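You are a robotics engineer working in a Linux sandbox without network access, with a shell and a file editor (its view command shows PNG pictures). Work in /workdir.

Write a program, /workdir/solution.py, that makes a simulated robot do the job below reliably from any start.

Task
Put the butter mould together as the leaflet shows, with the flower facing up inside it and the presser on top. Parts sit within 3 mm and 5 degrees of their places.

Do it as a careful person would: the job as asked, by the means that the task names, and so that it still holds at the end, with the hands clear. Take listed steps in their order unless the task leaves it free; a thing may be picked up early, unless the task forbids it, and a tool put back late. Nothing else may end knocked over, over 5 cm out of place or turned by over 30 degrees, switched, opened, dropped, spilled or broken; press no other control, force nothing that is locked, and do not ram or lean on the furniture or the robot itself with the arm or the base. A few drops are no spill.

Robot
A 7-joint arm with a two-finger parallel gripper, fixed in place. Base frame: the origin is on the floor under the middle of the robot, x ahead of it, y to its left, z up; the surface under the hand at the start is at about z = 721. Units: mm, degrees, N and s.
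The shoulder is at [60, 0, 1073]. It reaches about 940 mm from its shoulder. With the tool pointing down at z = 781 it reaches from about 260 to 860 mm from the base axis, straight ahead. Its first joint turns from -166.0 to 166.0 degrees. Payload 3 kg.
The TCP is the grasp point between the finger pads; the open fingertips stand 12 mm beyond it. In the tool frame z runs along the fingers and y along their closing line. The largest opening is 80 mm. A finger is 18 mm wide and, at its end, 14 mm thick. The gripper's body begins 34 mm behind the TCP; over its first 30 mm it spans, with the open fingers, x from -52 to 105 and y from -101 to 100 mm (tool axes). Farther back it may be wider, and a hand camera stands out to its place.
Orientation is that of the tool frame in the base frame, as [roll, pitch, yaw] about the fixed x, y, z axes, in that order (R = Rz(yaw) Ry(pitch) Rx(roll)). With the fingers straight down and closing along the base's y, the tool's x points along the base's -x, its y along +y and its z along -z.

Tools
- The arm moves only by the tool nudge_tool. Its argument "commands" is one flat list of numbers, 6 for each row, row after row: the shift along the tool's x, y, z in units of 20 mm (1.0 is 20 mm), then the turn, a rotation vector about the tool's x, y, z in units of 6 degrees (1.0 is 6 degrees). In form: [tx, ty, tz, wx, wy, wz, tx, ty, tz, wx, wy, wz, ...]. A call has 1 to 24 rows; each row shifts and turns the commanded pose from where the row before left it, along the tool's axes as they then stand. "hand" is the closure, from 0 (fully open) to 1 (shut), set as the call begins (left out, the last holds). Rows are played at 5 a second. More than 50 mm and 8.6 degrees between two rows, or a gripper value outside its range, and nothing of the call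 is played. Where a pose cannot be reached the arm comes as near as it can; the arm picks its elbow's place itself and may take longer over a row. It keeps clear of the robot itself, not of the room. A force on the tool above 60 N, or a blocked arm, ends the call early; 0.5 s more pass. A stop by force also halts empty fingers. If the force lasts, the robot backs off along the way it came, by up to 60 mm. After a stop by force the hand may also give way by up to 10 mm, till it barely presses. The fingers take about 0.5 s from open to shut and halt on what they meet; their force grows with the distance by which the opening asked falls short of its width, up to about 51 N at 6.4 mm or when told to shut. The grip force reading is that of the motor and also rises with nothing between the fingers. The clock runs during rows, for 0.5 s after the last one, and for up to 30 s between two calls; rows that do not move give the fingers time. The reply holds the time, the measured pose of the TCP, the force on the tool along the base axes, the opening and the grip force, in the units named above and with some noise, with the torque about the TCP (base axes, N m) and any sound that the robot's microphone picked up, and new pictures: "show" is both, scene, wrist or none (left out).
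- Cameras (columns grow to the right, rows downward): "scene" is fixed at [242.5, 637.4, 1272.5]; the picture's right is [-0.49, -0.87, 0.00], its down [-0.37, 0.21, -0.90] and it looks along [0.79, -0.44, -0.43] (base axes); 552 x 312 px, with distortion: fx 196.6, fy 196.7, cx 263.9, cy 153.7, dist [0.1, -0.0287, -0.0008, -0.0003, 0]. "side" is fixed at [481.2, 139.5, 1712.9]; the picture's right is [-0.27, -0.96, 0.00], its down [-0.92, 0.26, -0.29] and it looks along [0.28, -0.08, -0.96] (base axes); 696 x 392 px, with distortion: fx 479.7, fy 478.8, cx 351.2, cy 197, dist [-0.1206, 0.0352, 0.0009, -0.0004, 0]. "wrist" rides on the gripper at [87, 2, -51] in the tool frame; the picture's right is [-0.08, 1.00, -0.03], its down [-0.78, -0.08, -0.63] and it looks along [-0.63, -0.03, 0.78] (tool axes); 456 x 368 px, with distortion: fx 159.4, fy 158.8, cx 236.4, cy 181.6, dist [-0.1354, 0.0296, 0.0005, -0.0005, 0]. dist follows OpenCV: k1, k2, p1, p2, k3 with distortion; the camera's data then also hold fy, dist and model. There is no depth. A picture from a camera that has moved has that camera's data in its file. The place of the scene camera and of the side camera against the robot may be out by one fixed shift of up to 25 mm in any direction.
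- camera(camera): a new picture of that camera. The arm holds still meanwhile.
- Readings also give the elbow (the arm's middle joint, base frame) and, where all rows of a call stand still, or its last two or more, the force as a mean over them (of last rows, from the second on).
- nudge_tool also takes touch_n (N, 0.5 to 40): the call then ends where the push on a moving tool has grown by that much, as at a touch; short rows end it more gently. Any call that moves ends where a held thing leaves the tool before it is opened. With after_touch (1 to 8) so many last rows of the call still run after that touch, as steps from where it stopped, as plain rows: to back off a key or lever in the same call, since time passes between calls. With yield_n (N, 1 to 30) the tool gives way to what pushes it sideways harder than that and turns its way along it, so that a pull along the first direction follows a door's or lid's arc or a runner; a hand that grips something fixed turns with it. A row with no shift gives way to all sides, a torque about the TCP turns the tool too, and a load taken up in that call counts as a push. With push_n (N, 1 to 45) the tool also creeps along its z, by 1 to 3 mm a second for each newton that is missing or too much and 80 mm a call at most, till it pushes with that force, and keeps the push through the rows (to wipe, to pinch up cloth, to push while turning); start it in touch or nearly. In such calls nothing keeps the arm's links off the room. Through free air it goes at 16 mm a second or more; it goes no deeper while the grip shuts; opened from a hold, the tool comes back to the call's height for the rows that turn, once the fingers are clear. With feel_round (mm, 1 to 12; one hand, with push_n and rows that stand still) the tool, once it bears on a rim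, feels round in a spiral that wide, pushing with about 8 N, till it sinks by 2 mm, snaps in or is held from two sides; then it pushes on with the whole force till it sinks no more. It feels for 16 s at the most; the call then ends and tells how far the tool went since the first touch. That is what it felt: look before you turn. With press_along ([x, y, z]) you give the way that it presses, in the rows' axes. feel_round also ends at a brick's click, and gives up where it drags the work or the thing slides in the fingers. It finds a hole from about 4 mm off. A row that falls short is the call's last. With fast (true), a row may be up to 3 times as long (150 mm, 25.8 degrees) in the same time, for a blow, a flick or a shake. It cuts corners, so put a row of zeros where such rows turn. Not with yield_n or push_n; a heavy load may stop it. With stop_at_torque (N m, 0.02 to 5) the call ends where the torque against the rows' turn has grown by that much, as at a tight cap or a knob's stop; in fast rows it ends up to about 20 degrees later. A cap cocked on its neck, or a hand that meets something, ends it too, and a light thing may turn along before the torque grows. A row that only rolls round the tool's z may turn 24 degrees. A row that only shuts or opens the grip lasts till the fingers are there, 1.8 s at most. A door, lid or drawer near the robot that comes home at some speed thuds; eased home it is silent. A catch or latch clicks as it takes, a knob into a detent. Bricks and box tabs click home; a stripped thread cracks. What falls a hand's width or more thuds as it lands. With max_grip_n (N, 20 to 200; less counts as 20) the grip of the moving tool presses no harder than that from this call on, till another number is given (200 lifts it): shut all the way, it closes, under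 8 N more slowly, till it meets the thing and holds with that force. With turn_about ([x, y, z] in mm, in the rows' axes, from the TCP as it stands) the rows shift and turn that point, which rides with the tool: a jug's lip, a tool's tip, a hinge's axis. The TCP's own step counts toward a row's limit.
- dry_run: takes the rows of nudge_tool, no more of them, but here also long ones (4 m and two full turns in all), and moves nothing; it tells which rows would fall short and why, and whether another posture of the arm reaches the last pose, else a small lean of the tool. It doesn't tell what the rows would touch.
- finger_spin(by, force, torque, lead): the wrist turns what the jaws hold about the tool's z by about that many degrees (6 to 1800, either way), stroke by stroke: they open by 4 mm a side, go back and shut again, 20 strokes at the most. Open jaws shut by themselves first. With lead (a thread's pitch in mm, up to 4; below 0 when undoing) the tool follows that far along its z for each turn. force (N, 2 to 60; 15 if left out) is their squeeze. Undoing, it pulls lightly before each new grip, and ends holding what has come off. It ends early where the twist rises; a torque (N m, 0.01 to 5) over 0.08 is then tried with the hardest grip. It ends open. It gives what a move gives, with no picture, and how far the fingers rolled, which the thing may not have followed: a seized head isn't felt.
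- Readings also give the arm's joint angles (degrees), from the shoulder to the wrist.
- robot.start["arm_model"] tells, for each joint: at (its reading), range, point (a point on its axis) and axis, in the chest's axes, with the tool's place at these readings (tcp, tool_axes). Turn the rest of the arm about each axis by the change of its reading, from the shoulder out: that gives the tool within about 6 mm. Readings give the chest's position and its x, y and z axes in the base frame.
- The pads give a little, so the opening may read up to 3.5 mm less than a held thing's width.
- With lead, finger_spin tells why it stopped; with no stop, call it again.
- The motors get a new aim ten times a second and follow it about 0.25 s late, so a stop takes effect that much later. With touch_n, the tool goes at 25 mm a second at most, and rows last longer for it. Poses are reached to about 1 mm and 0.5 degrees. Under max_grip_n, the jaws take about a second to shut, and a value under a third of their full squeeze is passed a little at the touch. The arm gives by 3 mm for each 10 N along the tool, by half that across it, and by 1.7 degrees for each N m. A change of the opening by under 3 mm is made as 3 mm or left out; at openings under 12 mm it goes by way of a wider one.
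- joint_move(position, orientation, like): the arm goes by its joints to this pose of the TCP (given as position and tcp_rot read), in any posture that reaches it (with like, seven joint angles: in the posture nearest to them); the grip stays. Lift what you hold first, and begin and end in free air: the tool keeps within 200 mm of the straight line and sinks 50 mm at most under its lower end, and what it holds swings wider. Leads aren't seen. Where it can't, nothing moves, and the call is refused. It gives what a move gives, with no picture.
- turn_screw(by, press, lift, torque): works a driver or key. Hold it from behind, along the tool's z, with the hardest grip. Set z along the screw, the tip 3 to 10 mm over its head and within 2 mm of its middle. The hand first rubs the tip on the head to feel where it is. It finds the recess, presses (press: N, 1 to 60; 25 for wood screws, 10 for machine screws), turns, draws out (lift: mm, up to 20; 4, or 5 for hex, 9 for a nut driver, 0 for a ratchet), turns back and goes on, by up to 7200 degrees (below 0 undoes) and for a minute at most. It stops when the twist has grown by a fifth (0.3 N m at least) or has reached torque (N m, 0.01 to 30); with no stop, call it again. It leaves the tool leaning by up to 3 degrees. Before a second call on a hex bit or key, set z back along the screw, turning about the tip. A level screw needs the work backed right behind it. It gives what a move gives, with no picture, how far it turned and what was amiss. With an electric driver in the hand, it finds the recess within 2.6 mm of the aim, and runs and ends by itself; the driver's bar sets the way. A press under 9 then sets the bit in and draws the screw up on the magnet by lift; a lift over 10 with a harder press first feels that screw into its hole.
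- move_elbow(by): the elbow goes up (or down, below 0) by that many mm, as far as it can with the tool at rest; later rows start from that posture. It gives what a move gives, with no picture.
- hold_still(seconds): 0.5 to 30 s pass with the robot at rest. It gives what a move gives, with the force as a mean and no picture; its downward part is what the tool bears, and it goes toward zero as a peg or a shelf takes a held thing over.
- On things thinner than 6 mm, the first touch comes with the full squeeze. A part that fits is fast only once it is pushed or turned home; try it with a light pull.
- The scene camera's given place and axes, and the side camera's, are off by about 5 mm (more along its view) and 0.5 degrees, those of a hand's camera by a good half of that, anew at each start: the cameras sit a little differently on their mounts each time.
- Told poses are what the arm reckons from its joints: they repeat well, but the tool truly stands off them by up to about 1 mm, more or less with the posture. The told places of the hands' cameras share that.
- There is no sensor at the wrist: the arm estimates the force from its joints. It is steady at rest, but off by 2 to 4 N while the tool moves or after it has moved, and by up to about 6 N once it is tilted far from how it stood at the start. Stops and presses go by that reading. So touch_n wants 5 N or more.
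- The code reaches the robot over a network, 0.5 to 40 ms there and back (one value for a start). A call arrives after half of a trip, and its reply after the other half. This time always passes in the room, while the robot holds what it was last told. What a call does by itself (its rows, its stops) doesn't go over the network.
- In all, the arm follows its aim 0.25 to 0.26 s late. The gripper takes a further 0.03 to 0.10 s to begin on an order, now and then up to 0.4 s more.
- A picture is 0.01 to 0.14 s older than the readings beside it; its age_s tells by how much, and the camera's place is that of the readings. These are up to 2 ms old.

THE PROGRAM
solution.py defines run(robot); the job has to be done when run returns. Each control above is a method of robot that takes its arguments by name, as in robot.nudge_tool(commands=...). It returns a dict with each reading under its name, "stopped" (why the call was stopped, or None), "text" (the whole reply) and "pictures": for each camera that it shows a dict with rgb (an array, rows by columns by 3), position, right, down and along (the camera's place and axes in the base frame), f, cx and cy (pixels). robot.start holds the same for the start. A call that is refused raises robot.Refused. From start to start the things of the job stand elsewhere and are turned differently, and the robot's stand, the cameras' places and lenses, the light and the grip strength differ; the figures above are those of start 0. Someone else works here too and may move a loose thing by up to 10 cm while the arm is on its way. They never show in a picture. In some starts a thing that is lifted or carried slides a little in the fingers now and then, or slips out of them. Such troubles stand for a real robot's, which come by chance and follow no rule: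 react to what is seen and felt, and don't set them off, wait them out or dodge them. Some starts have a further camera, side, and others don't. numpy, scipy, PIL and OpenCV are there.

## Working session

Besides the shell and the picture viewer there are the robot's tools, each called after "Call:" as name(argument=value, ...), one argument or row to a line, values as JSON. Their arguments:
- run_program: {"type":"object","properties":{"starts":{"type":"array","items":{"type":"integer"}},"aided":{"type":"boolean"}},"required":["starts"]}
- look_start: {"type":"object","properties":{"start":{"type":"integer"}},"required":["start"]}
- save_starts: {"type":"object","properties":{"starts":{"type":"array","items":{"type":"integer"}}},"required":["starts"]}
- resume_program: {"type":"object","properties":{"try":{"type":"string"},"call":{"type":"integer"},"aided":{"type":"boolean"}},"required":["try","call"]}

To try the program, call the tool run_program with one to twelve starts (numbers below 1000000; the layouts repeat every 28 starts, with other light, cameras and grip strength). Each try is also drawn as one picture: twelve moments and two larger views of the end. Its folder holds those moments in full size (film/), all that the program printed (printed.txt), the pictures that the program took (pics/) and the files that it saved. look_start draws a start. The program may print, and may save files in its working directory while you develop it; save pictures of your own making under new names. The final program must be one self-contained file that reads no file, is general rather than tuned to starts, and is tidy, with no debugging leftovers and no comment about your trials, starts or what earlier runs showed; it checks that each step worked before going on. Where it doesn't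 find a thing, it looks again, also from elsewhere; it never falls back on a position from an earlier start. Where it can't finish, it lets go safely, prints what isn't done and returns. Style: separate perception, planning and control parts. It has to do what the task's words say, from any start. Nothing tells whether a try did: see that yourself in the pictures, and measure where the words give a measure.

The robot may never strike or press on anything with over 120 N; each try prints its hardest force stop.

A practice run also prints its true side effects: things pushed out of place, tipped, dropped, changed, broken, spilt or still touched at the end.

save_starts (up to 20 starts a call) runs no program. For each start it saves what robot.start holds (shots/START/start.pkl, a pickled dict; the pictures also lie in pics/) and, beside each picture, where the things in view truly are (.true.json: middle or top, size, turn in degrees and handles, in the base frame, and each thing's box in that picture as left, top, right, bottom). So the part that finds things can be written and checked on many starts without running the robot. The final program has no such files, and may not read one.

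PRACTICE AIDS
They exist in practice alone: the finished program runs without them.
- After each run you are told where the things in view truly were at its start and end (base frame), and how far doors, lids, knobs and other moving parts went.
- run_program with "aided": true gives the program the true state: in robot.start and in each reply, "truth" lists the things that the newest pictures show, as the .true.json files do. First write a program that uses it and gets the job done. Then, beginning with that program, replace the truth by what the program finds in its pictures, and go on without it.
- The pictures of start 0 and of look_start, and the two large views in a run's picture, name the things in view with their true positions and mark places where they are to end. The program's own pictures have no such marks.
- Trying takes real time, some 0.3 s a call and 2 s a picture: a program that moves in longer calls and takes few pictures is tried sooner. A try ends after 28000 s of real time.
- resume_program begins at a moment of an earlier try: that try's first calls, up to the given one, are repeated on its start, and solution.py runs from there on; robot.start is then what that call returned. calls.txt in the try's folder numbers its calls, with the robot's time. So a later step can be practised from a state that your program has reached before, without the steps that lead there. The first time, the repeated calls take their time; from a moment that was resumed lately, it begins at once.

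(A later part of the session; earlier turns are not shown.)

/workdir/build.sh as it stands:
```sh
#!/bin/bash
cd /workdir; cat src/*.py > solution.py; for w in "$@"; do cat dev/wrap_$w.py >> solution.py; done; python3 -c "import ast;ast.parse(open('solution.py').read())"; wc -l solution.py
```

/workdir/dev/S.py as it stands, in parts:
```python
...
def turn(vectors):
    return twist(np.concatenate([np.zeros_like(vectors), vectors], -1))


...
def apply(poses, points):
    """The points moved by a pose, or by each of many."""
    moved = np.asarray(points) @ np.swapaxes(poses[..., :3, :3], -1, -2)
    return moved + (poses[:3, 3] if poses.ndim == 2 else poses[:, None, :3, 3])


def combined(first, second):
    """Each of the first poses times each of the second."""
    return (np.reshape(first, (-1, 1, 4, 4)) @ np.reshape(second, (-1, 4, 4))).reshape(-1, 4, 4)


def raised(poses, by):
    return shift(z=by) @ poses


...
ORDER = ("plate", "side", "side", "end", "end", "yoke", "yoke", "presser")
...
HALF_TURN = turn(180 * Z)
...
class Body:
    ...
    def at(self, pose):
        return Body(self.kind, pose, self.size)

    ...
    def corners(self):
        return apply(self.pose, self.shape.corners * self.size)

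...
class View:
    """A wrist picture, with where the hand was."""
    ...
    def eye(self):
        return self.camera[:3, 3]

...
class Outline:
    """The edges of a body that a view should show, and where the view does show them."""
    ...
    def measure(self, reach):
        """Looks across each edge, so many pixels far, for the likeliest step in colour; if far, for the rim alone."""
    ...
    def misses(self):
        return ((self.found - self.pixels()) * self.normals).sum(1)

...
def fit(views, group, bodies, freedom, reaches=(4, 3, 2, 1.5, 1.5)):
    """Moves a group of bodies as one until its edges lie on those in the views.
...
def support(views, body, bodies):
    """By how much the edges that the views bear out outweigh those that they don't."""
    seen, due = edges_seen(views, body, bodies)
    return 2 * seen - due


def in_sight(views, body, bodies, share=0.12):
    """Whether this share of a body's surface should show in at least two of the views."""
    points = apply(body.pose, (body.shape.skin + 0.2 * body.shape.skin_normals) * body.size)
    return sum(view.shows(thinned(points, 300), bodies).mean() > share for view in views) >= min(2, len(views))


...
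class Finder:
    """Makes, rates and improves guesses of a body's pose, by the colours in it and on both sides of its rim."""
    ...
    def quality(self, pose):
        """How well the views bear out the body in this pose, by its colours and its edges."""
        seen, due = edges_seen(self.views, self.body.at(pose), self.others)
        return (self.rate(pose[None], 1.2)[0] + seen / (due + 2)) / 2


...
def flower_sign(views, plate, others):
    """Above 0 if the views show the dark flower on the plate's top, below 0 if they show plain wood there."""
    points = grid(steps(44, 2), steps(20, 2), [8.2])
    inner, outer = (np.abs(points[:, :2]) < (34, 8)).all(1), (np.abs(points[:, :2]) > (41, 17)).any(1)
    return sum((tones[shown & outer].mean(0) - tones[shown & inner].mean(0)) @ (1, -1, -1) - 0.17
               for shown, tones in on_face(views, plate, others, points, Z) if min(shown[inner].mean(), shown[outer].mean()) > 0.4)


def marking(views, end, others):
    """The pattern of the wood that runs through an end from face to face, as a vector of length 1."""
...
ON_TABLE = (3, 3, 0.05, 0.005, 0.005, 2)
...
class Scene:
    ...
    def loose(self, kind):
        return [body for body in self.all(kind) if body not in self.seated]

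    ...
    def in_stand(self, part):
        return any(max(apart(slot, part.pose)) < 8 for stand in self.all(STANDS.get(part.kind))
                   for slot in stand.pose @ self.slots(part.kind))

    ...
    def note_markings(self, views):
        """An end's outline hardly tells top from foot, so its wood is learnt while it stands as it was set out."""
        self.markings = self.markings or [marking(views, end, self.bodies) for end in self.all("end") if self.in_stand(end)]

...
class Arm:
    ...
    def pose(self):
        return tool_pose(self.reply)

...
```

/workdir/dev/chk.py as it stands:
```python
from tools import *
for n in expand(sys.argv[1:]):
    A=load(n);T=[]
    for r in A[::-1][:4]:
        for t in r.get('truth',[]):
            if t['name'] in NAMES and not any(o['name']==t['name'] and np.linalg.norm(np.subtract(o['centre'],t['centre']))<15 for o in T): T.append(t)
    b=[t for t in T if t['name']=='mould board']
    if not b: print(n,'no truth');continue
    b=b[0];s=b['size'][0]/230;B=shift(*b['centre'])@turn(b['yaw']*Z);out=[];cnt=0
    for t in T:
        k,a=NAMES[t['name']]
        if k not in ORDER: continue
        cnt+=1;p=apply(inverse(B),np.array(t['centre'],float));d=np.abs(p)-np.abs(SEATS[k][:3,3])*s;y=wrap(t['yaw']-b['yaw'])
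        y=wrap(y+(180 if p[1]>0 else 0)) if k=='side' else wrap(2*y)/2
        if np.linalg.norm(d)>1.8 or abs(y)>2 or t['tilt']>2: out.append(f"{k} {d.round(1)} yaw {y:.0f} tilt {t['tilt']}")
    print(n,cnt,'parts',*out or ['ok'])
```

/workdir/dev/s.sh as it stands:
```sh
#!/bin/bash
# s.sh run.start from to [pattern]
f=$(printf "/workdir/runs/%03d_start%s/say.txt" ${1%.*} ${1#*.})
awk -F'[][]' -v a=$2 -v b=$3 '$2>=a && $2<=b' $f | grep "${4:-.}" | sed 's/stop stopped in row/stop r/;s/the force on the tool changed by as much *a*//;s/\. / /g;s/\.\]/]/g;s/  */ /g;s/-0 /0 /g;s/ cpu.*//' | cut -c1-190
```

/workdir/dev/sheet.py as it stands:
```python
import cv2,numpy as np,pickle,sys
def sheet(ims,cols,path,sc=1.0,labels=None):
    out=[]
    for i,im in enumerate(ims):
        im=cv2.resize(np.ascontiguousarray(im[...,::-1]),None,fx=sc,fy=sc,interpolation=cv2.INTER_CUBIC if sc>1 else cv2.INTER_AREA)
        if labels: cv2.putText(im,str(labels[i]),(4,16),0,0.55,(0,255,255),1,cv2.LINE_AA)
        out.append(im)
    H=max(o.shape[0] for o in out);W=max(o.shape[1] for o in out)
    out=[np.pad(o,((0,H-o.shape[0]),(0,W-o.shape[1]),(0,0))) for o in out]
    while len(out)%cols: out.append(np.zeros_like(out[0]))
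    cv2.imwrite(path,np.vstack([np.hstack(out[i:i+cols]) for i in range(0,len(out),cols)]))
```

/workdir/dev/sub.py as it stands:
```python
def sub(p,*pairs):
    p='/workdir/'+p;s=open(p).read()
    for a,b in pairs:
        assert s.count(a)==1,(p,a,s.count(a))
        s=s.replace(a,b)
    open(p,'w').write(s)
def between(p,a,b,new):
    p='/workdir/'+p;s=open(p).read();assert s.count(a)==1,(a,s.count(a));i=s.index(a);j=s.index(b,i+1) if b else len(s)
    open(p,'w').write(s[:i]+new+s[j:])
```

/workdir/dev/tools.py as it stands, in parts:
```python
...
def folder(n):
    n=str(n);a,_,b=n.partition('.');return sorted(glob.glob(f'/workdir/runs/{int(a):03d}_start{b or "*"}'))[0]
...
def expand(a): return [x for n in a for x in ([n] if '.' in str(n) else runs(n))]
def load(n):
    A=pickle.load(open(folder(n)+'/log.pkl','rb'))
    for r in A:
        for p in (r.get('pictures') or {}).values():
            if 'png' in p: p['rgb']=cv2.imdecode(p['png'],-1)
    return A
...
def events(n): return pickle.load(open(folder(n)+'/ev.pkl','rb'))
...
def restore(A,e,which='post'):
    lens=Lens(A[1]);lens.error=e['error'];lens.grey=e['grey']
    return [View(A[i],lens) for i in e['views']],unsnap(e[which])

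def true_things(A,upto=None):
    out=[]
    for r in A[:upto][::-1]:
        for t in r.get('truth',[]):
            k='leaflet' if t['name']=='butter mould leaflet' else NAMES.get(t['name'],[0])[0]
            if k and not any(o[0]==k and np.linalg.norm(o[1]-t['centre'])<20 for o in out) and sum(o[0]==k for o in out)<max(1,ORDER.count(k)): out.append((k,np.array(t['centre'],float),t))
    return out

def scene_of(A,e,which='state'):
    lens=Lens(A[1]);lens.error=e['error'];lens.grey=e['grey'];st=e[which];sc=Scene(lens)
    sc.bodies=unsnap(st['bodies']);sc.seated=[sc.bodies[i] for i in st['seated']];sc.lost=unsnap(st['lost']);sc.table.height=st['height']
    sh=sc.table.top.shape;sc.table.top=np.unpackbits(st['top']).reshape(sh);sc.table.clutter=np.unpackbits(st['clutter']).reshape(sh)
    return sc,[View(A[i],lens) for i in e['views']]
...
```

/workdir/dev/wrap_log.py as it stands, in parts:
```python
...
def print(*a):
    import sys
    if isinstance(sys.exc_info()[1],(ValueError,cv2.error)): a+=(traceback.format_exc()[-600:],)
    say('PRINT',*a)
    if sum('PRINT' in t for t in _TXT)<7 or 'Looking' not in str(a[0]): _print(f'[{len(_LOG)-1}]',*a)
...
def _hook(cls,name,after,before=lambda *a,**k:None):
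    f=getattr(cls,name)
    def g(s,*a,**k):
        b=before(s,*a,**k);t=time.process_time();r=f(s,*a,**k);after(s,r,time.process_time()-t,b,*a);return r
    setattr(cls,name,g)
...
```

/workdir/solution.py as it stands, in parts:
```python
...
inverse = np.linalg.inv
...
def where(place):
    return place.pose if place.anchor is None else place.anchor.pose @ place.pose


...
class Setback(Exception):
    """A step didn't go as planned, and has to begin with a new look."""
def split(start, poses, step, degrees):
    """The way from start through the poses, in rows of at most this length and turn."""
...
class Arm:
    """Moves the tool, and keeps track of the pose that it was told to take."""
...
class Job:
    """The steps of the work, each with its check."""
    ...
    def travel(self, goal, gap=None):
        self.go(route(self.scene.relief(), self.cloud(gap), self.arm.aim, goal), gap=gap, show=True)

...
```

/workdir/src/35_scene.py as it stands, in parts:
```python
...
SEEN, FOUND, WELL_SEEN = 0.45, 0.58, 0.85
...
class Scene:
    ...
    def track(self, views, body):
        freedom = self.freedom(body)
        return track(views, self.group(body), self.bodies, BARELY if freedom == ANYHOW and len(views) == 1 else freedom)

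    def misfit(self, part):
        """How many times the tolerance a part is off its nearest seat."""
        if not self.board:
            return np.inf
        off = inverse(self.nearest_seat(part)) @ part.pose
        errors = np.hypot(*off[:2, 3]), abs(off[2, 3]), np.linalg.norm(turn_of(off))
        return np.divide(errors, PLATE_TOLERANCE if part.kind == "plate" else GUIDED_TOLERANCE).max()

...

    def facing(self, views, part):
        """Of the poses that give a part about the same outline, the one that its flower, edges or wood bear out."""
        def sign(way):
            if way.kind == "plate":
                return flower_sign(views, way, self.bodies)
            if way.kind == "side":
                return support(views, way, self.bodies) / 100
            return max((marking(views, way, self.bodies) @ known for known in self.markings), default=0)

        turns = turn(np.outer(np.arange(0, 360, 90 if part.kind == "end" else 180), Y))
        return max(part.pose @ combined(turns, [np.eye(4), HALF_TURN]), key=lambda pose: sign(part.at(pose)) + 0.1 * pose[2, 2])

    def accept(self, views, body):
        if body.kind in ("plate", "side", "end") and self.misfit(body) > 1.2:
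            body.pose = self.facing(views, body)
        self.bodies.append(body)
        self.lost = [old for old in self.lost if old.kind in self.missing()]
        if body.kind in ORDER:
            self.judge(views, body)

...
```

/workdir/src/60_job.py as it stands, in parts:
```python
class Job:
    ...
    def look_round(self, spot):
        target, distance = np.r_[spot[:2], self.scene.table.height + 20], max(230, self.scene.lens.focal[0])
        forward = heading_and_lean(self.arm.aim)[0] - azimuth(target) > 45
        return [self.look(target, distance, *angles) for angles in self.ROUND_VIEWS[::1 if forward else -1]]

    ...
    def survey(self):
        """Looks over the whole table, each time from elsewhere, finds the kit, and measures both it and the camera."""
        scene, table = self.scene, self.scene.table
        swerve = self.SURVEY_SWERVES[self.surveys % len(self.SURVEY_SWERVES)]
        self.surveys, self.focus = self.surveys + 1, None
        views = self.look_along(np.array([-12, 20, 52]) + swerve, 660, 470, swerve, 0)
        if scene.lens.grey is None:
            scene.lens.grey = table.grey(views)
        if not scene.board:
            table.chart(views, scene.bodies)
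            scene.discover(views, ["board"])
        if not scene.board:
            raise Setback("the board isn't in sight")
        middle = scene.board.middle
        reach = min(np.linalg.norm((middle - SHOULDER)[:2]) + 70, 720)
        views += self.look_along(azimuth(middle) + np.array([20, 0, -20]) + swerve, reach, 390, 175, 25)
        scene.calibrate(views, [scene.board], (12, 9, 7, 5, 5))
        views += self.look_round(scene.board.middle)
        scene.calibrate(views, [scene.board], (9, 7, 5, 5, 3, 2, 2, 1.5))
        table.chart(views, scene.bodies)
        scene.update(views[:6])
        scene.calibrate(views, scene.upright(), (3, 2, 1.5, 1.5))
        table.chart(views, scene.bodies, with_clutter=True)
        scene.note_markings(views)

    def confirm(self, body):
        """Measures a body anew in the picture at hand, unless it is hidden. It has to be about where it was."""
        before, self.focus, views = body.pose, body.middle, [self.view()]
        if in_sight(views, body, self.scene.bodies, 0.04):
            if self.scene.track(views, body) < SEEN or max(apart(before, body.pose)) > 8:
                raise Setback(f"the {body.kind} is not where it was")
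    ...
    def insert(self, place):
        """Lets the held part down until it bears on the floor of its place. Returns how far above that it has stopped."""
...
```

View /workdir/v/a.png

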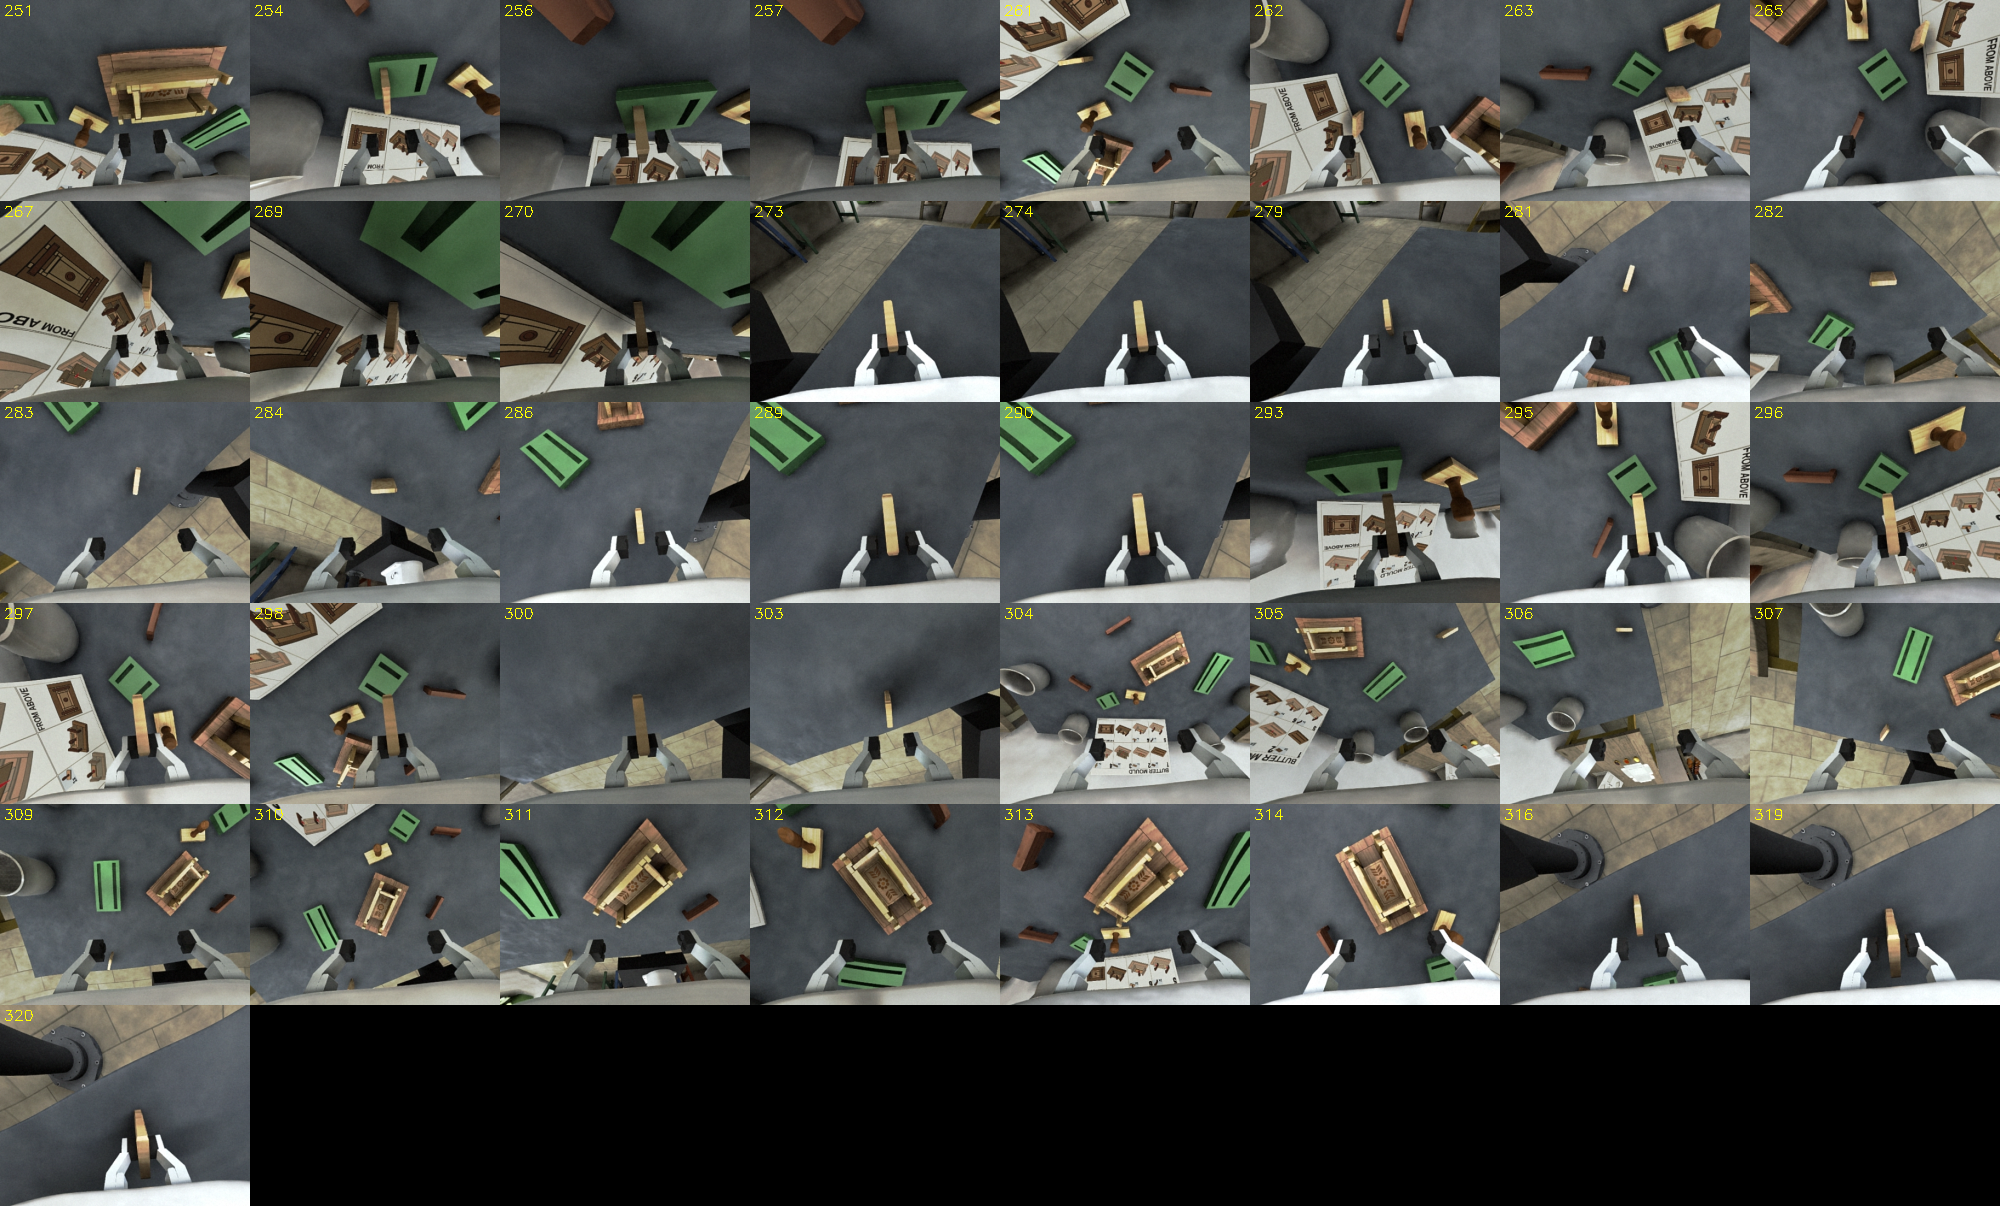

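```bash
cd /workdir/dev; cat > mk2.py <<'EOF'
from tools import *
for n in expand(['13','14','15','16','17','19','20','21','22','23'])[int(sys.argv[1])::2]:
    try: E=events(n)
    except Exception: continue
    U=[e for e in E if e['what']=='update' and 'state' in e];S0=[e for e in E if e['what']=='survey']
    if 'end has slipped' not in open(folder(n)+'/say.txt').read(): continue
    A=load(n);sc,V=scene_of(A,S0[0]);sc.note_markings(V);M=sc.markings
    for e in U:
        sc,V=scene_of(A,e);sc.markings=M
        for p in sc.loose('end'):
            if p.held or sc.in_stand(p): continue
            W=p.pose@combined(turn(np.outer(np.arange(0,360,90),Y)),[np.eye(4),HALF_TURN])
            s=np.array([max(marking(V,p.at(w),sc.bodies)@k for k in M) for w in W]).reshape(4,2).max(1)
            o=[b for b in sc.bodies if b is not p];u=[]
            for w in W[:3:2]:
                q=p.at(w);q.pose=raised(q.pose,p.corners()[:,2].min()-q.corners()[:,2].min());fit(V,[q],o,ON_TABLE)
                O=[Outline(v,q,o) for v in V];O=[x for x in O if len(x.points)];[x.measure(2) for x in O]
                u.append(sum(x.worth@np.minimum(x.misses()**2,1) for x in O)/sum(x.worth.sum() for x in O))
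            t=[t['tilt'] for k,c,t in true_things(A,e['call']+1) if k=='end' and np.linalg.norm(c-p.middle)<10]
            print(n,e['call'],'dist',[int(np.linalg.norm(v.eye-p.middle)) for v in V][:4],'up',p.pose[2,:3].round(1),'true',t,'scores',s,'miss',np.array(u))
EOF
(python3 mk2.py 0 & python3 mk2.py 1; wait) | sort -n
```

```text
13.21 123 dist [243, 275, 310, 284] up [-0.   1.  -0.1] true [90] scores [0.45 0.26 0.25 0.32] miss [0.32 0.5 ]
13.24 76 dist [240, 256, 232, 218] up [ 0. -0.  1.] true [0] scores [0.66 0.23 0.26 0.21] miss [0.36 0.53]
13.26 82 dist [227, 230, 229, 226] up [-0.  0.  1.] true [0] scores [0.39 0.26 0.17 0.13] miss [0.29 0.42]
13.27 114 dist [221, 225, 239, 232] up [-0. -0.  1.] true [0] scores [0.63 0.19 0.2  0.18] miss [0.3  0.42]
13.27 124 dist [245, 250, 271, 264] up [-0. -0.  1.] true [0] scores [0.53 0.16 0.28 0.13] miss [0.31 0.52]
16.49 109 dist [246, 245, 241, 244] up [-0.  1. -0.] true [90] scores [ 0.33  0.15 -0.02  0.16] miss [0.17 0.5 ]
16.49 84 dist [303, 328, 298, 270] up [-0.  1. -0.] true [90] scores [ 0.33  0.15 -0.02  0.2 ] miss [0.28 0.52]
23.126 225 dist [248, 266, 286, 269] up [ 0.  0. -1.] true [180] scores [0.46 0.2  0.08 0.01] miss [0.41 0.45]
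23.126 243 dist [223, 220, 222, 226] up [-1.  0. -0.] true [90] scores [0.41 0.28 0.18 0.03] miss [0.25 0.52]
23.126 270 dist [633, 472, 404, 404] up [-0.  0.  1.] true [90] scores [0. 0. 0. 0.] miss [0.28 0.26]
```

```bash
cd /workdir && python3 - <<'EOF'
import sys; sys.path.insert(0,'dev')
from sub import *
sub('src/35_scene.py',('''    def misfit(self, part):
''','''    def lies_still(self, views, body):
        return not in_sight(views, body, self.bodies, 0.04) or Finder(views, body, self.bodies).quality(body.pose) > SEEN

    def misfit(self, part):
'''))
sub('src/60_job.py',('''        scene, table = self.scene, self.scene.table
''','''        scene, table = self.scene, self.scene.table
        known, lost = list(scene.bodies), {body.kind for body in scene.lost} & set(ORDER)
'''),('''        scene.note_markings(views)
''','''        scene.note_markings(views)
        # Only a close look tells which way round a fallen part lies.
        for part in [body for body in scene.bodies if body.kind in lost and body not in known]:
            views = self.look_round(part.middle)
            scene.track(views, part)
            scene.orient(views, part)
'''))
between('src/35_scene.py','    def facing(self, views, part):','        self.bodies.append(body)\n        self.lost = ','''    def orient(self, views, part):
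        """Of the poses that give a part about the same outline, takes the one that its flower, edges or wood bear out."""
        def sign(way):
            if way.kind == "plate":
                return flower_sign(views, way, others)
            if way.kind == "side":
                return support(views, way, others) / 100
            return max((marking(views, way, others) @ known for known in self.markings), default=0)

        if part.kind in ("plate", "side", "end") and self.misfit(part) > 1.2:
            others = [body for body in self.bodies if body is not part]
            turns = combined(turn(np.outer(np.arange(0, 360, 90 if part.kind == "end" else 180), Y)), [np.eye(4), HALF_TURN])
            part.pose = max(part.pose @ turns, key=lambda pose: sign(part.at(pose)) + 0.1 * pose[2, 2])

    def accept(self, views, body):
        self.orient(views, body)
''')
EOF
cd dev; cat > ls.py <<'EOF'
from tools import *
for n in ('23.123','23.125','21.119','21.120'):
    A,E=load(n),events(n)
    for e in E:
        if e['what']!='grip': continue
        (v,),B=restore(A,e);p=B[e['group'][0]];b=[x for x in B if x.kind=='board'][0]
        if np.linalg.norm(apply(v.tool,p.middle)-b.middle)>100: continue
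        q=[]
        for dz in (0,6,16):
            w=View(A[e['views'][0]],v.lens);w.tool=raised(w.tool,dz);w.told=raised(w.told,dz);q.append(Finder([w],b,B).quality(b.pose))
        print(n,p.kind,in_sight([v],b,B,0.04),np.array(q))
EOF
python3 ls.py; cat wrap_drop.py; grep -n "facing" ../src/*.py wrap_log.py
```

```text
23.123 end True [0.81 0.47 0.34]
23.123 side True [0.83 0.37 0.17]
23.123 side True [0.91 0.29 0.09]
23.123 plate True [0.78 0.22 0.14]
23.125 end True [0.77 0.3  0.09]
23.125 side True [0.82 0.38 0.2 ]
23.125 side True [0.85 0.24 0.1 ]
23.125 plate True [0.82 0.26 0.15]
21.119 presser True [0.9  0.44 0.28]
21.119 yoke True [0.72 0.56 0.37]
21.119 end True [0.8  0.34 0.16]
21.120 presser True [0.87 0.33 0.36]

# ---- development wrapper: lets parts fall on purpose, to practise the recovery
_DROP=DROP_KINDS
_get=_Robot.__getattr__
def _dropper(s,n):
    f=_get(s,n)
    if n!='nudge_tool': return f
    def g(**k):
        job=_JOB[0] if _JOB else None;c=list(k['commands']);rows=len(c)//6
        if job and job.part and job.part.kind in _DROP and rows>=7 and 'touch_n' not in k:
            rng=np.random.default_rng(int(abs(sum(s.start['position'])*1000+s.start['pictures']['wrist']['f']*100))+len(_LOG))
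            _DROP.remove(job.part.kind);cut=int(rng.integers(2,rows-3));say('PRINT DROP',job.part.kind,cut,rows)
            r=f(commands=c[:6*cut]);r=f(commands=c[6*cut:6*cut+18],hand=max(0,1-(r['finger_gap']+14)/80))
            r=dict(f(commands=[0]*12,hand=1));r['stopped']='the held thing left the tool';return r
        return f(**k)
    return g
_Robot.__getattr__=_dropper
```

```bash
cd /workdir; cat drop.sh; cat > dev/wrap_exp.py <<'EOF'

# ---- development wrapper: one end balks in the mould and in its stand, so that it is set down and found by a survey
_ins=Job.insert;_N=[2]
def _i(s,place):
    if s.part.kind=='end' and _N[0]:
        _N[0]-=1;s.travel(raised(where(place)@inverse(s.part.pose),place.entry+30));s.balked=True;raise Setback('made-up balk')
    return _ins(s,place)
Job.insert=_i
_rec=Job.recover;_M=[1]
def _r(s):
    if _M[0] and not _N[0] and not s.part: _M[0]=0;return
    _rec(s)
Job.recover=_r
Arm.twisted=property(lambda s:abs(s.reply["joint angles"][2])>35)
_hook(Arm,'untwist',lambda s,r,t,b:say('untwist',b,s.reply['joint angles'],s.reply['stopped']),lambda s:s.reply['joint angles'])
EOF
./build.sh log drop exp; sed -i "s/DROP_KINDS/['plate','yoke']/" solution.py
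```

```text
#!/bin/bash
cd /workdir; ./build.sh log drop; sed -i "s/DROP_KINDS/'$*'.split()/" solution.py
2029 solution.py
```

Call:
run_program(
  starts=[128,129,130,131,132,133],
  aided=true,
)

```text
start 128: the program ran to its end; ended at 605 s after 235 calls; force stops 0; side effects: none; picture: runs/030_start128/film.png
truly, at the start (base frame, mm): mould board middle [561.0, 140.0, 725.0], turned -24.0 degrees; mould side middle [618.0, 317.0, 753.0], turned 168.0 degrees; mould end middle [765.0, -21.0, 748.0], turned 115.0 degrees; mould yoke middle [626.0, -175.0, 735.0], turned 21.0 degrees; mould side middle [630.0, 375.0, 753.0], turned -12.0 degrees; mould end middle [790.0, -75.0, 748.0], turned 115.0 degrees; mould yoke middle [667.0, -66.0, 735.0], turned -139.0 degrees; flower plate middle [798.0, 131.0, 722.0], turned -11.0 degrees; butter presser middle [493.0, -35.0, 755.0], turned 7.0 degrees; long drying stand middle [624.0, 346.0, 723.0], turned -12.0 degrees
truly, at the end (base frame, mm): mould board middle [561.0, 140.0, 725.0], turned -24.0 degrees; mould side middle [573.0, 169.0, 759.0], turned 156.0 degrees; mould end middle [611.0, 118.0, 764.0], turned -24.0 degrees; mould yoke middle [629.0, 110.0, 784.0], turned 157.0 degrees; mould side middle [549.0, 112.0, 759.0], turned -23.0 degrees; mould end middle [510.0, 162.0, 764.0], turned 157.0 degrees; mould yoke middle [492.0, 170.0, 784.0], turned -23.0 degrees; flower plate middle [561.0, 141.0, 744.0], turned 156.0 degrees; butter presser middle [561.0, 141.0, 792.0], turned -24.0 degrees; long drying stand middle [625.0, 346.0, 723.0], turned -12.0 degrees; short drying stand middle [778.0, -47.0, 723.0], turned -66.0 degrees; butter mould leaflet middle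 [984.0, 154.0, 848.0], turned -85.0 degrees
[21] Looking again: the plate has slipped out of the fingers.
[71] Looking again: made-up balk.
[78] Looking again: made-up balk.
[87] Looking again: there was no place for the part in the hand.
calls 236 cpu 91

start 129: the program ran to its end; ended at 543 s after 207 calls; force stops 0; side effects: none; picture: runs/030_start129/film.png
truly, at the start (base frame, mm): mould board middle [650.0, -46.0, 723.0], turned -164.0 degrees; mould side middle [621.0, 123.0, 750.0], turned 162.0 degrees; mould end middle [726.0, -209.0, 745.0], turned 97.0 degrees; mould yoke middle [832.0, -76.0, 733.0], turned -45.0 degrees; mould side middle [639.0, 179.0, 750.0], turned -18.0 degrees; mould end middle [732.0, -267.0, 745.0], turned 97.0 degrees; mould yoke middle [546.0, -211.0, 733.0], turned -21.0 degrees; flower plate middle [837.0, 148.0, 720.0], turned 170.0 degrees; butter presser middle [615.0, -298.0, 752.0], turned 82.0 degrees; long drying stand middle [630.0, 151.0, 721.0], turned -18.0 degrees
truly, at the end (base frame, mm): mould board middle [651.0, -45.0, 723.0], turned -164.0 degrees; mould side middle [659.0, -74.0, 756.0], turned 15.0 degrees; mould end middle [702.0, -30.0, 761.0], turned 16.0 degrees; mould yoke middle [580.0, -64.0, 781.0], turned -164.0 degrees; mould side middle [643.0, -16.0, 756.0], turned -164.0 degrees; mould end middle [599.0, -59.0, 761.0], turned 16.0 degrees; mould yoke middle [721.0, -26.0, 781.0], turned -164.0 degrees; flower plate middle [651.0, -45.0, 741.0], turned 16.0 degrees; butter presser middle [651.0, -45.0, 789.0], turned 15.0 degrees; short drying stand middle [729.0, -238.0, 721.0], turned -84.0 degrees; long drying stand middle [630.0, 151.0, 721.0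], turned -18.0 degrees; butter mould leaflet middle [1011.0, -79.0, 854.0], turned -96.0 degrees
[22] Looking again: the plate has slipped out of the fingers.
[71] Looking again: made-up balk.
[78] Looking again: made-up balk.
[87] Looking again: there was no place for the part in the hand.
calls 208 cpu 76

start 130: the program ran to its end; ended at 776 s after 296 calls; force stops 0; side effects: none; picture: runs/030_start130/film.png
truly, at the start (base frame, mm): mould board middle [603.0, 190.0, 732.0], turned 165.0 degrees; mould side middle [735.0, 349.0, 758.0], turned -173.0 degrees; mould end middle [792.0, -27.0, 753.0], turned 89.0 degrees; mould yoke middle [574.0, 35.0, 741.0], turned -108.0 degrees; mould side middle [728.0, 405.0, 758.0], turned 7.0 degrees; mould end middle [791.0, -83.0, 753.0], turned 89.0 degrees; mould yoke middle [709.0, -203.0, 741.0], turned 137.0 degrees; flower plate middle [826.0, 188.0, 729.0], turned -177.0 degrees; butter presser middle [782.0, 104.0, 760.0], turned 140.0 degrees
truly, at the end (base frame, mm): mould board middle [603.0, 190.0, 732.0], turned 165.0 degrees; mould side middle [610.0, 219.0, 764.0], turned 165.0 degrees; mould end middle [653.0, 177.0, 768.0], turned -15.0 degrees; mould yoke middle [534.0, 210.0, 788.0], turned -15.0 degrees; mould side middle [595.0, 162.0, 764.0], turned -15.0 degrees; mould end middle [552.0, 205.0, 768.0], turned 165.0 degrees; mould yoke middle [670.0, 171.0, 788.0], turned 165.0 degrees; flower plate middle [602.0, 191.0, 749.0], turned -15.0 degrees; butter presser middle [603.0, 191.0, 796.0], turned 165.0 degrees; short drying stand middle [792.0, -55.0, 730.0], turned -92.0 degrees; long drying stand middle [732.0, 377.0, 730.0], turned 7.0 degrees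; butter mould leaflet middle [989.0, 90.0, 861.0], turned -96.0 degrees
[22] Looking again: the plate has slipped out of the fingers.
[35] Looking again: the plate has slipped out of the fingers.
[47] Looking again: the plate has slipped out of the fingers.
[108] Looking again: made-up balk.
[115] Looking again: made-up balk.
calls 297 cpu 113

start 131: the program ran to its end; ended at 579 s after 226 calls; force stops 0; side effects: none; picture: runs/030_start131/film.png
truly, at the start (base frame, mm): mould board middle [671.0, 119.0, 737.0], turned -80.0 degrees; mould side middle [575.0, 313.0, 764.0], turned 174.0 degrees; mould end middle [723.0, -64.0, 760.0], turned 83.0 degrees; mould yoke middle [726.0, -175.0, 747.0], turned -85.0 degrees; mould side middle [581.0, 371.0, 764.0], turned -6.0 degrees; mould end middle [716.0, -122.0, 760.0], turned 83.0 degrees; mould yoke middle [583.0, -55.0, 747.0], turned -48.0 degrees; flower plate middle [794.0, 201.0, 734.0], turned -90.0 degrees; butter presser middle [846.0, 20.0, 766.0], turned -85.0 degrees; long drying stand middle [578.0, 342.0, 735.0], turned -6.0 degrees; stoneware butter crock middle [637.0, 661.0, 790.0], turned -44.0 degrees
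truly, at the end (base frame, mm): mould board middle [671.0, 119.0, 737.0], turned -80.0 degrees; mould side middle [701.0, 125.0, 770.0], turned 100.0 degrees; mould end middle [662.0, 172.0, 775.0], turned 101.0 degrees; mould yoke middle [684.0, 48.0, 795.0], turned -80.0 degrees; mould side middle [641.0, 114.0, 770.0], turned -80.0 degrees; mould end middle [681.0, 68.0, 775.0], turned 100.0 degrees; mould yoke middle [658.0, 190.0, 795.0], turned -80.0 degrees; flower plate middle [671.0, 120.0, 756.0], turned 100.0 degrees; butter presser middle [671.0, 120.0, 803.0], turned -80.0 degrees; short drying stand middle [720.0, -92.0, 735.0], turned -96.0 degrees; butter mould leaflet middle [989.0, 142.0, 859.0], turned -78.0 degrees; long drying stand middle [578.0, 342.0, 735.0], turned -6.0 degrees; stoneware butter crock middle [1014.0, -215.0, 790.0], turned -96.0 degrees
[22] Looking again: the plate has slipped out of the fingers.
[86] Looking again: made-up balk.
[94] Looking again: made-up balk.
[103] Looking again: there was no place for the part in the hand.
calls 227 cpu 90

start 132: the program ran to its end; ended at 607 s after 230 calls; force stops 0; side effects: none; picture: runs/030_start132/film.png
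truly, at the start (base frame, mm): mould board middle [603.0, 119.0, 728.0], turned -173.0 degrees; mould side middle [763.0, 266.0, 756.0], turned 155.0 degrees; mould end middle [833.0, -81.0, 751.0], turned 95.0 degrees; mould yoke middle [746.0, -237.0, 738.0], turned 94.0 degrees; mould side middle [789.0, 320.0, 756.0], turned -25.0 degrees; mould end middle [838.0, -140.0, 751.0], turned 95.0 degrees; mould yoke middle [521.0, -210.0, 738.0], turned 41.0 degrees; flower plate middle [634.0, -96.0, 725.0], turned 166.0 degrees; butter presser middle [785.0, 100.0, 758.0], turned -96.0 degrees; stoneware butter crock middle [717.0, -475.0, 767.0], turned -56.0 degrees
truly, at the end (base frame, mm): mould board middle [602.0, 120.0, 728.0], turned -174.0 degrees; mould side middle [605.0, 89.0, 762.0], turned 6.0 degrees; mould end middle [657.0, 126.0, 767.0], turned 6.0 degrees; mould yoke middle [528.0, 112.0, 788.0], turned -174.0 degrees; mould side middle [599.0, 151.0, 762.0], turned -174.0 degrees; mould end middle [548.0, 114.0, 767.0], turned -174.0 degrees; mould yoke middle [677.0, 128.0, 788.0], turned -174.0 degrees; flower plate middle [602.0, 120.0, 747.0], turned -174.0 degrees; butter presser middle [602.0, 119.0, 796.0], turned -174.0 degrees; long drying stand middle [776.0, 293.0, 726.0], turned -25.0 degrees; short drying stand middle [835.0, -109.0, 726.0], turned -84.0 degrees; butter mould leaflet middle [1031.0, 36.0, 845.0], turned -93.0 degrees
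[22] Looking again: the plate has slipped out of the fingers.
[85] Looking again: made-up balk.
[92] Looking again: made-up balk.
[101] Looking again: there was no place for the part in the hand.
[151] straightened [ 0.  0. 19.] 42.03862913498949
calls 231 cpu 96

start 133: the program ran to its end; ended at 626 s after 245 calls; force stops 1, the hardest at 60 N; side effects: none; picture: runs/030_start133/film.png
truly, at the start (base frame, mm): mould board middle [599.0, 11.0, 738.0], turned -101.0 degrees; mould side middle [683.0, 206.0, 765.0], turned 158.0 degrees; mould end middle [746.0, -58.0, 760.0], turned 55.0 degrees; mould yoke middle [528.0, -271.0, 747.0], turned -138.0 degrees; mould side middle [705.0, 260.0, 765.0], turned -22.0 degrees; mould end middle [713.0, -105.0, 760.0], turned 55.0 degrees; mould yoke middle [670.0, -230.0, 747.0], turned 134.0 degrees; flower plate middle [854.0, 51.0, 735.0], turned 56.0 degrees; butter presser middle [855.0, -69.0, 766.0], turned -8.0 degrees
truly, at the end (base frame, mm): mould board middle [598.0, 11.0, 738.0], turned -101.0 degrees; mould side middle [627.0, 6.0, 770.0], turned 79.0 degrees; mould end middle [608.0, 63.0, 775.0], turned 79.0 degrees; mould yoke middle [584.0, -59.0, 795.0], turned 79.0 degrees; mould side middle [569.0, 18.0, 770.0], turned -101.0 degrees; mould end middle [588.0, -40.0, 775.0], turned 79.0 degrees; mould yoke middle [612.0, 82.0, 795.0], turned 79.0 degrees; flower plate middle [598.0, 12.0, 756.0], turned 79.0 degrees; butter presser middle [598.0, 11.0, 803.0], turned -101.0 degrees; short drying stand middle [730.0, -81.0, 736.0], turned -125.0 degrees; long drying stand middle [694.0, 233.0, 736.0], turned -22.0 degrees
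[20] Looking again: the plate has slipped out of the fingers.
[44] Looking again: the plate has slipped out of the fingers.
[106] Looking again: made-up balk.
[114] Looking again: made-up balk.
[123] Looking again: there was no place for the part in the hand.
calls 246 cpu 99
```

```bash
cd /workdir/dev; python3 chk.py 030; cd ..; grep -h "untwist" runs/030_*/say.txt | cut -c1-150 | head -12; grep -c untwist runs/030_*/say.txt; grep "PRINT" runs/030_*/say.txt | grep -v "made-up\|DROP\|slipped\|no place" | cut -c1-150; grep -n "stop " runs/030_start133/say.txt | grep -v "changed by as much" | cut -c1-170
```

```text
30.128 8 parts ok
30.129 8 parts ok
30.130 8 parts yoke [ 1.4  1.5 -0.3] yaw 0 tilt 0 end [ 1.5  1.3 -0.6] yaw 0 tilt 0
30.131 8 parts ok
30.132 8 parts ok
30.133 8 parts ok
[40] untwist [59.6, -12.5, -41.5, 124.1, -9.2, 65.8, -38.0] [15.8, -9.0, -0.4, 124.1, -0.2, 65.4, -44.9] None
[182] untwist [2.7, -14.7, 48.3, 124.4, 11.8, 65.9, -54.5] [53.8, -9.5, 0.5, 124.7, 0.1, 64.8, -45.3] None
[13] untwist [29.4, -12.0, -35.9, 124.6, -7.6, 65.3, -38.9] [-7.9, -9.6, -0.9, 124.7, 0.0, 64.8, -44.8] None
[13] untwist [49.6, -11.9, -35.4, 124.6, -7.5, 65.1, -39.2] [12.6, -9.6, -0.6, 124.8, 0.0, 64.5, -45.1] None
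[65] untwist [-94.3, 26.4, 114.3, 123.4, -25.4, 70.0, -25.7] [9.9, -9.4, 1.9, 124.4, 0.5, 65.0, -45.8] None
[141] untwist [-1.4, -17.5, 55.5, 124.2, 15.6, 66.7, -57.2] [56.6, -9.7, 1.9, 124.9, 0.5, 64.5, -45.4] None
[230] untwist [47.4, -12.2, -36.8, 124.7, -8.2, 65.1, -38.6] [8.3, -9.7, 0.0, 124.9, -0.1, 64.5, -44.7] None
[244] untwist [-58.3, -12.5, 39.8, 124.4, 8.8, 65.6, -51.7] [-15.4, -9.5, -0.6, 124.6, -0.1, 64.8, -44.8] None
[13] untwist [62.3, -15.8, -51.4, 124.3, -13.5, 66.2, -34.6] [7.5, -9.5, -0.4, 124.7, 0.0, 64.8, -45.1] None
[183] untwist [39.9, -18.8, -57.3, 124.3, -17.0, 66.9, -31.7] [-22.1, -9.7, -0.2, 125.1, -0.2, 64.4, -45.0] None
[209] untwist [-70.3, -13.1, 43.4, 124.4, 9.7, 65.8, -52.5] [-24.9, -9.5, 0.8, 124.7, -0.1, 64.8, -44.9] None
[13] untwist [50.4, -12.4, -40.2, 124.3, -8.5, 65.7, -38.3] [8.7, -9.4, -1.0, 124.5, 0.2, 65.1, -45.0] None
runs/030_start128/say.txt:2
runs/030_start129/say.txt:1
runs/030_start130/say.txt:5
runs/030_start131/say.txt:3
runs/030_start132/say.txt:1
runs/030_start133/say.txt:1
runs/030_start132/say.txt:[151] PRINT straightened [ 0.  0. 19.] 42.04
53:[44]   stop stopped in row 1: the held thing left the tool; the commande [407.0, 316.3, 761.5] [-1.9, 0.5, -1.3] 0.00
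144:[142]   stop stopped in row 1: the force on the tool passed its limit at  [404.4, 330.0, 767.8] [0.3, 1.0, -0.3] 9.50
```

```bash
cd /workdir; dev/s.sh 30.133 128 150 | grep -v "track.* [46] 0" | tail -22; cd dev; python3 - <<'EOF'
from tools import *
A=load('30.133')
for i in range(138,146):
    r=A[i];c=r['call']
    print(i,c[0],len(c[1].get('commands',[]))//6,{k:v for k,v in c[1].items() if k!='commands'},r.get('position'),r.get('tcp_rot'),r.get('ft_force'),r.get('finger_gap'),(r.get('stopped') or '')[:260])
    print('    ',[(t['centre'],t['tilt']) for t in r.get('truth',[]) if t['name']=='mould end'])
EOF
```

```text
[133] search end [404 331 753] [0 0 1] [0.92 0.92 0.6 0.6 ]
[133] accept end [404 331 753] [0 0 1] False
[133] UPDATE todo 5 missing []
[133] CAL [-0.66 -0.74 2.9 0.04 -0.12 -0.06] 0.96 726.80 [167.3 167.3] []
[138] MOVE end [404 330 754] up [0 0 1] grip [ 0 0 14] [ 0 -1 0] lean 10 10 open 30 [427 16 27 -32] [482 2 38 5] to board [ 0 0 1]
[139] track end 1 0.85 [-0.7 -0.2 0 0 0 0.9]
[141] track end 1 0.82 [ 0.5 0.4 0 0 0 -1.2]
[142] stop r 1: the force on the tool passed its limit at [404.4, 330.0, 767.8] [0.3, 1.0, -0.3] 9.50
[144] track board 1 0.73 [-0.4 0.7 0 0 0 0 ]
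[145] track board 1 0.76 [ 0.2 0 0 0 0 0 ]
[147] stop r 24: [586.6, -40.4, 788.7] [-0.6, -0.7, -0.6] 9.50
[147] let go end [ 0.8 0.2 -0.2 -0.3 0 0 ] [ 24 33 -28 122 26 42 -12]
[149] track board 1 0.73 [-0.1 -0.1 0 0 0 0 ]
[149] track end 1 0.84 [ 0 0 0 0 0 0]
[150] MOVE end [745 -58 759] up [0 0 1] grip [ 0 0 14] [ 0 -1 -0] lean 5 5 open 30 [ 622 4 47 -153] [ 487 3 33 -165] to board [0 0 1]
138 dry_run 10 {} None None None None 
     [([746.0, -58.0, 760.0], 0), ([405.0, 330.0, 754.0], 0)]
139 nudge_tool 20 {'hand': 0.6298493269161825, 'show': 'wrist'} [404.4, 329.1, 833.1] [179.9, -10.4, -89.1] [0.0, -0.6, -1.4] 30.0 
     [([746.0, -58.0, 760.0], 0), ([405.0, 330.0, 754.0], 0)]
140 nudge_tool 1 {} [403.8, 330.8, 830.0] [179.9, -10.3, -88.2] [-0.1, 0.6, -0.2] 30.0 
     [([746.0, -58.0, 760.0], 0), ([405.0, 330.0, 754.0], 0)]
141 nudge_tool 15 {'touch_n': 7.0, 'show': 'wrist'} [404.4, 330.2, 768.0] [179.9, -10.3, -88.2] [-1.1, -0.7, 1.6] 30.0 
     [([746.0, -58.0, 760.0], 0), ([405.0, 330.0, 754.0], 0)]
142 nudge_tool 2 {'hand': 1.0, 'show': 'wrist'} [404.4, 330.0, 767.8] [179.9, -10.4, -88.3] [0.3, 1.0, -0.3] 9.5 stopped in row 1: the force on the tool passed its limit at 60 N (the readings are from after the stop); the commanded pose is now the measured one
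     [([746.0, -58.0, 760.0], 0), ([404.0, 330.0, 754.0], 0)]
143 nudge_tool 3 {} [404.3, 329.8, 784.2] [179.9, -10.3, -88.2] [0.6, -0.8, -2.8] 9.5 
     [([746.0, -58.0, 760.0], 0), ([404.0, 330.0, 770.0], 0)]
144 nudge_tool 20 {'show': 'wrist'} [585.7, -40.5, 873.0] [-179.7, -10.4, 168.5] [0.1, -1.3, 0.1] 9.5 
     [([746.0, -58.0, 760.0], 0), ([586.0, -40.0, 859.0], 0)]
145 nudge_tool 5 {'show': 'wrist'} [587.6, -40.1, 847.6] [179.6, -10.4, 168.7] [0.2, 1.0, -0.3] 9.5 
     [([746.0, -58.0, 760.0], 0), ([588.0, -40.0, 834.0], 0)]
```

```bash
cd /workdir; ./build.sh; python3 - <<'EOF'
import ast,re
s=open('solution.py').read();t=ast.parse(s)
names={n.name for n in ast.walk(t) if isinstance(n,(ast.FunctionDef,ast.ClassDef))}|{x.id for n in t.body if isinstance(n,ast.Assign) for g in n.targets for x in ast.walk(g) if isinstance(x,ast.Name)}
print('unused',[n for n in names if len(re.findall(r'\b'+n+r'\b',s))<2]);print('longest',max(map(len,s.split('\n'))));print(re.findall(r'.*(?:print\(|open\().*',s))
EOF
md5sum solution.py
```

```text
1928 solution.py
unused ['run']
longest 137
['                print(f"Looking again: {trouble}.")', '        print("Not done:", ", ".join(self.scene.to_do()) or "the last check")']
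6e025f99597febb814463c7b08e21e8f  solution.py
```

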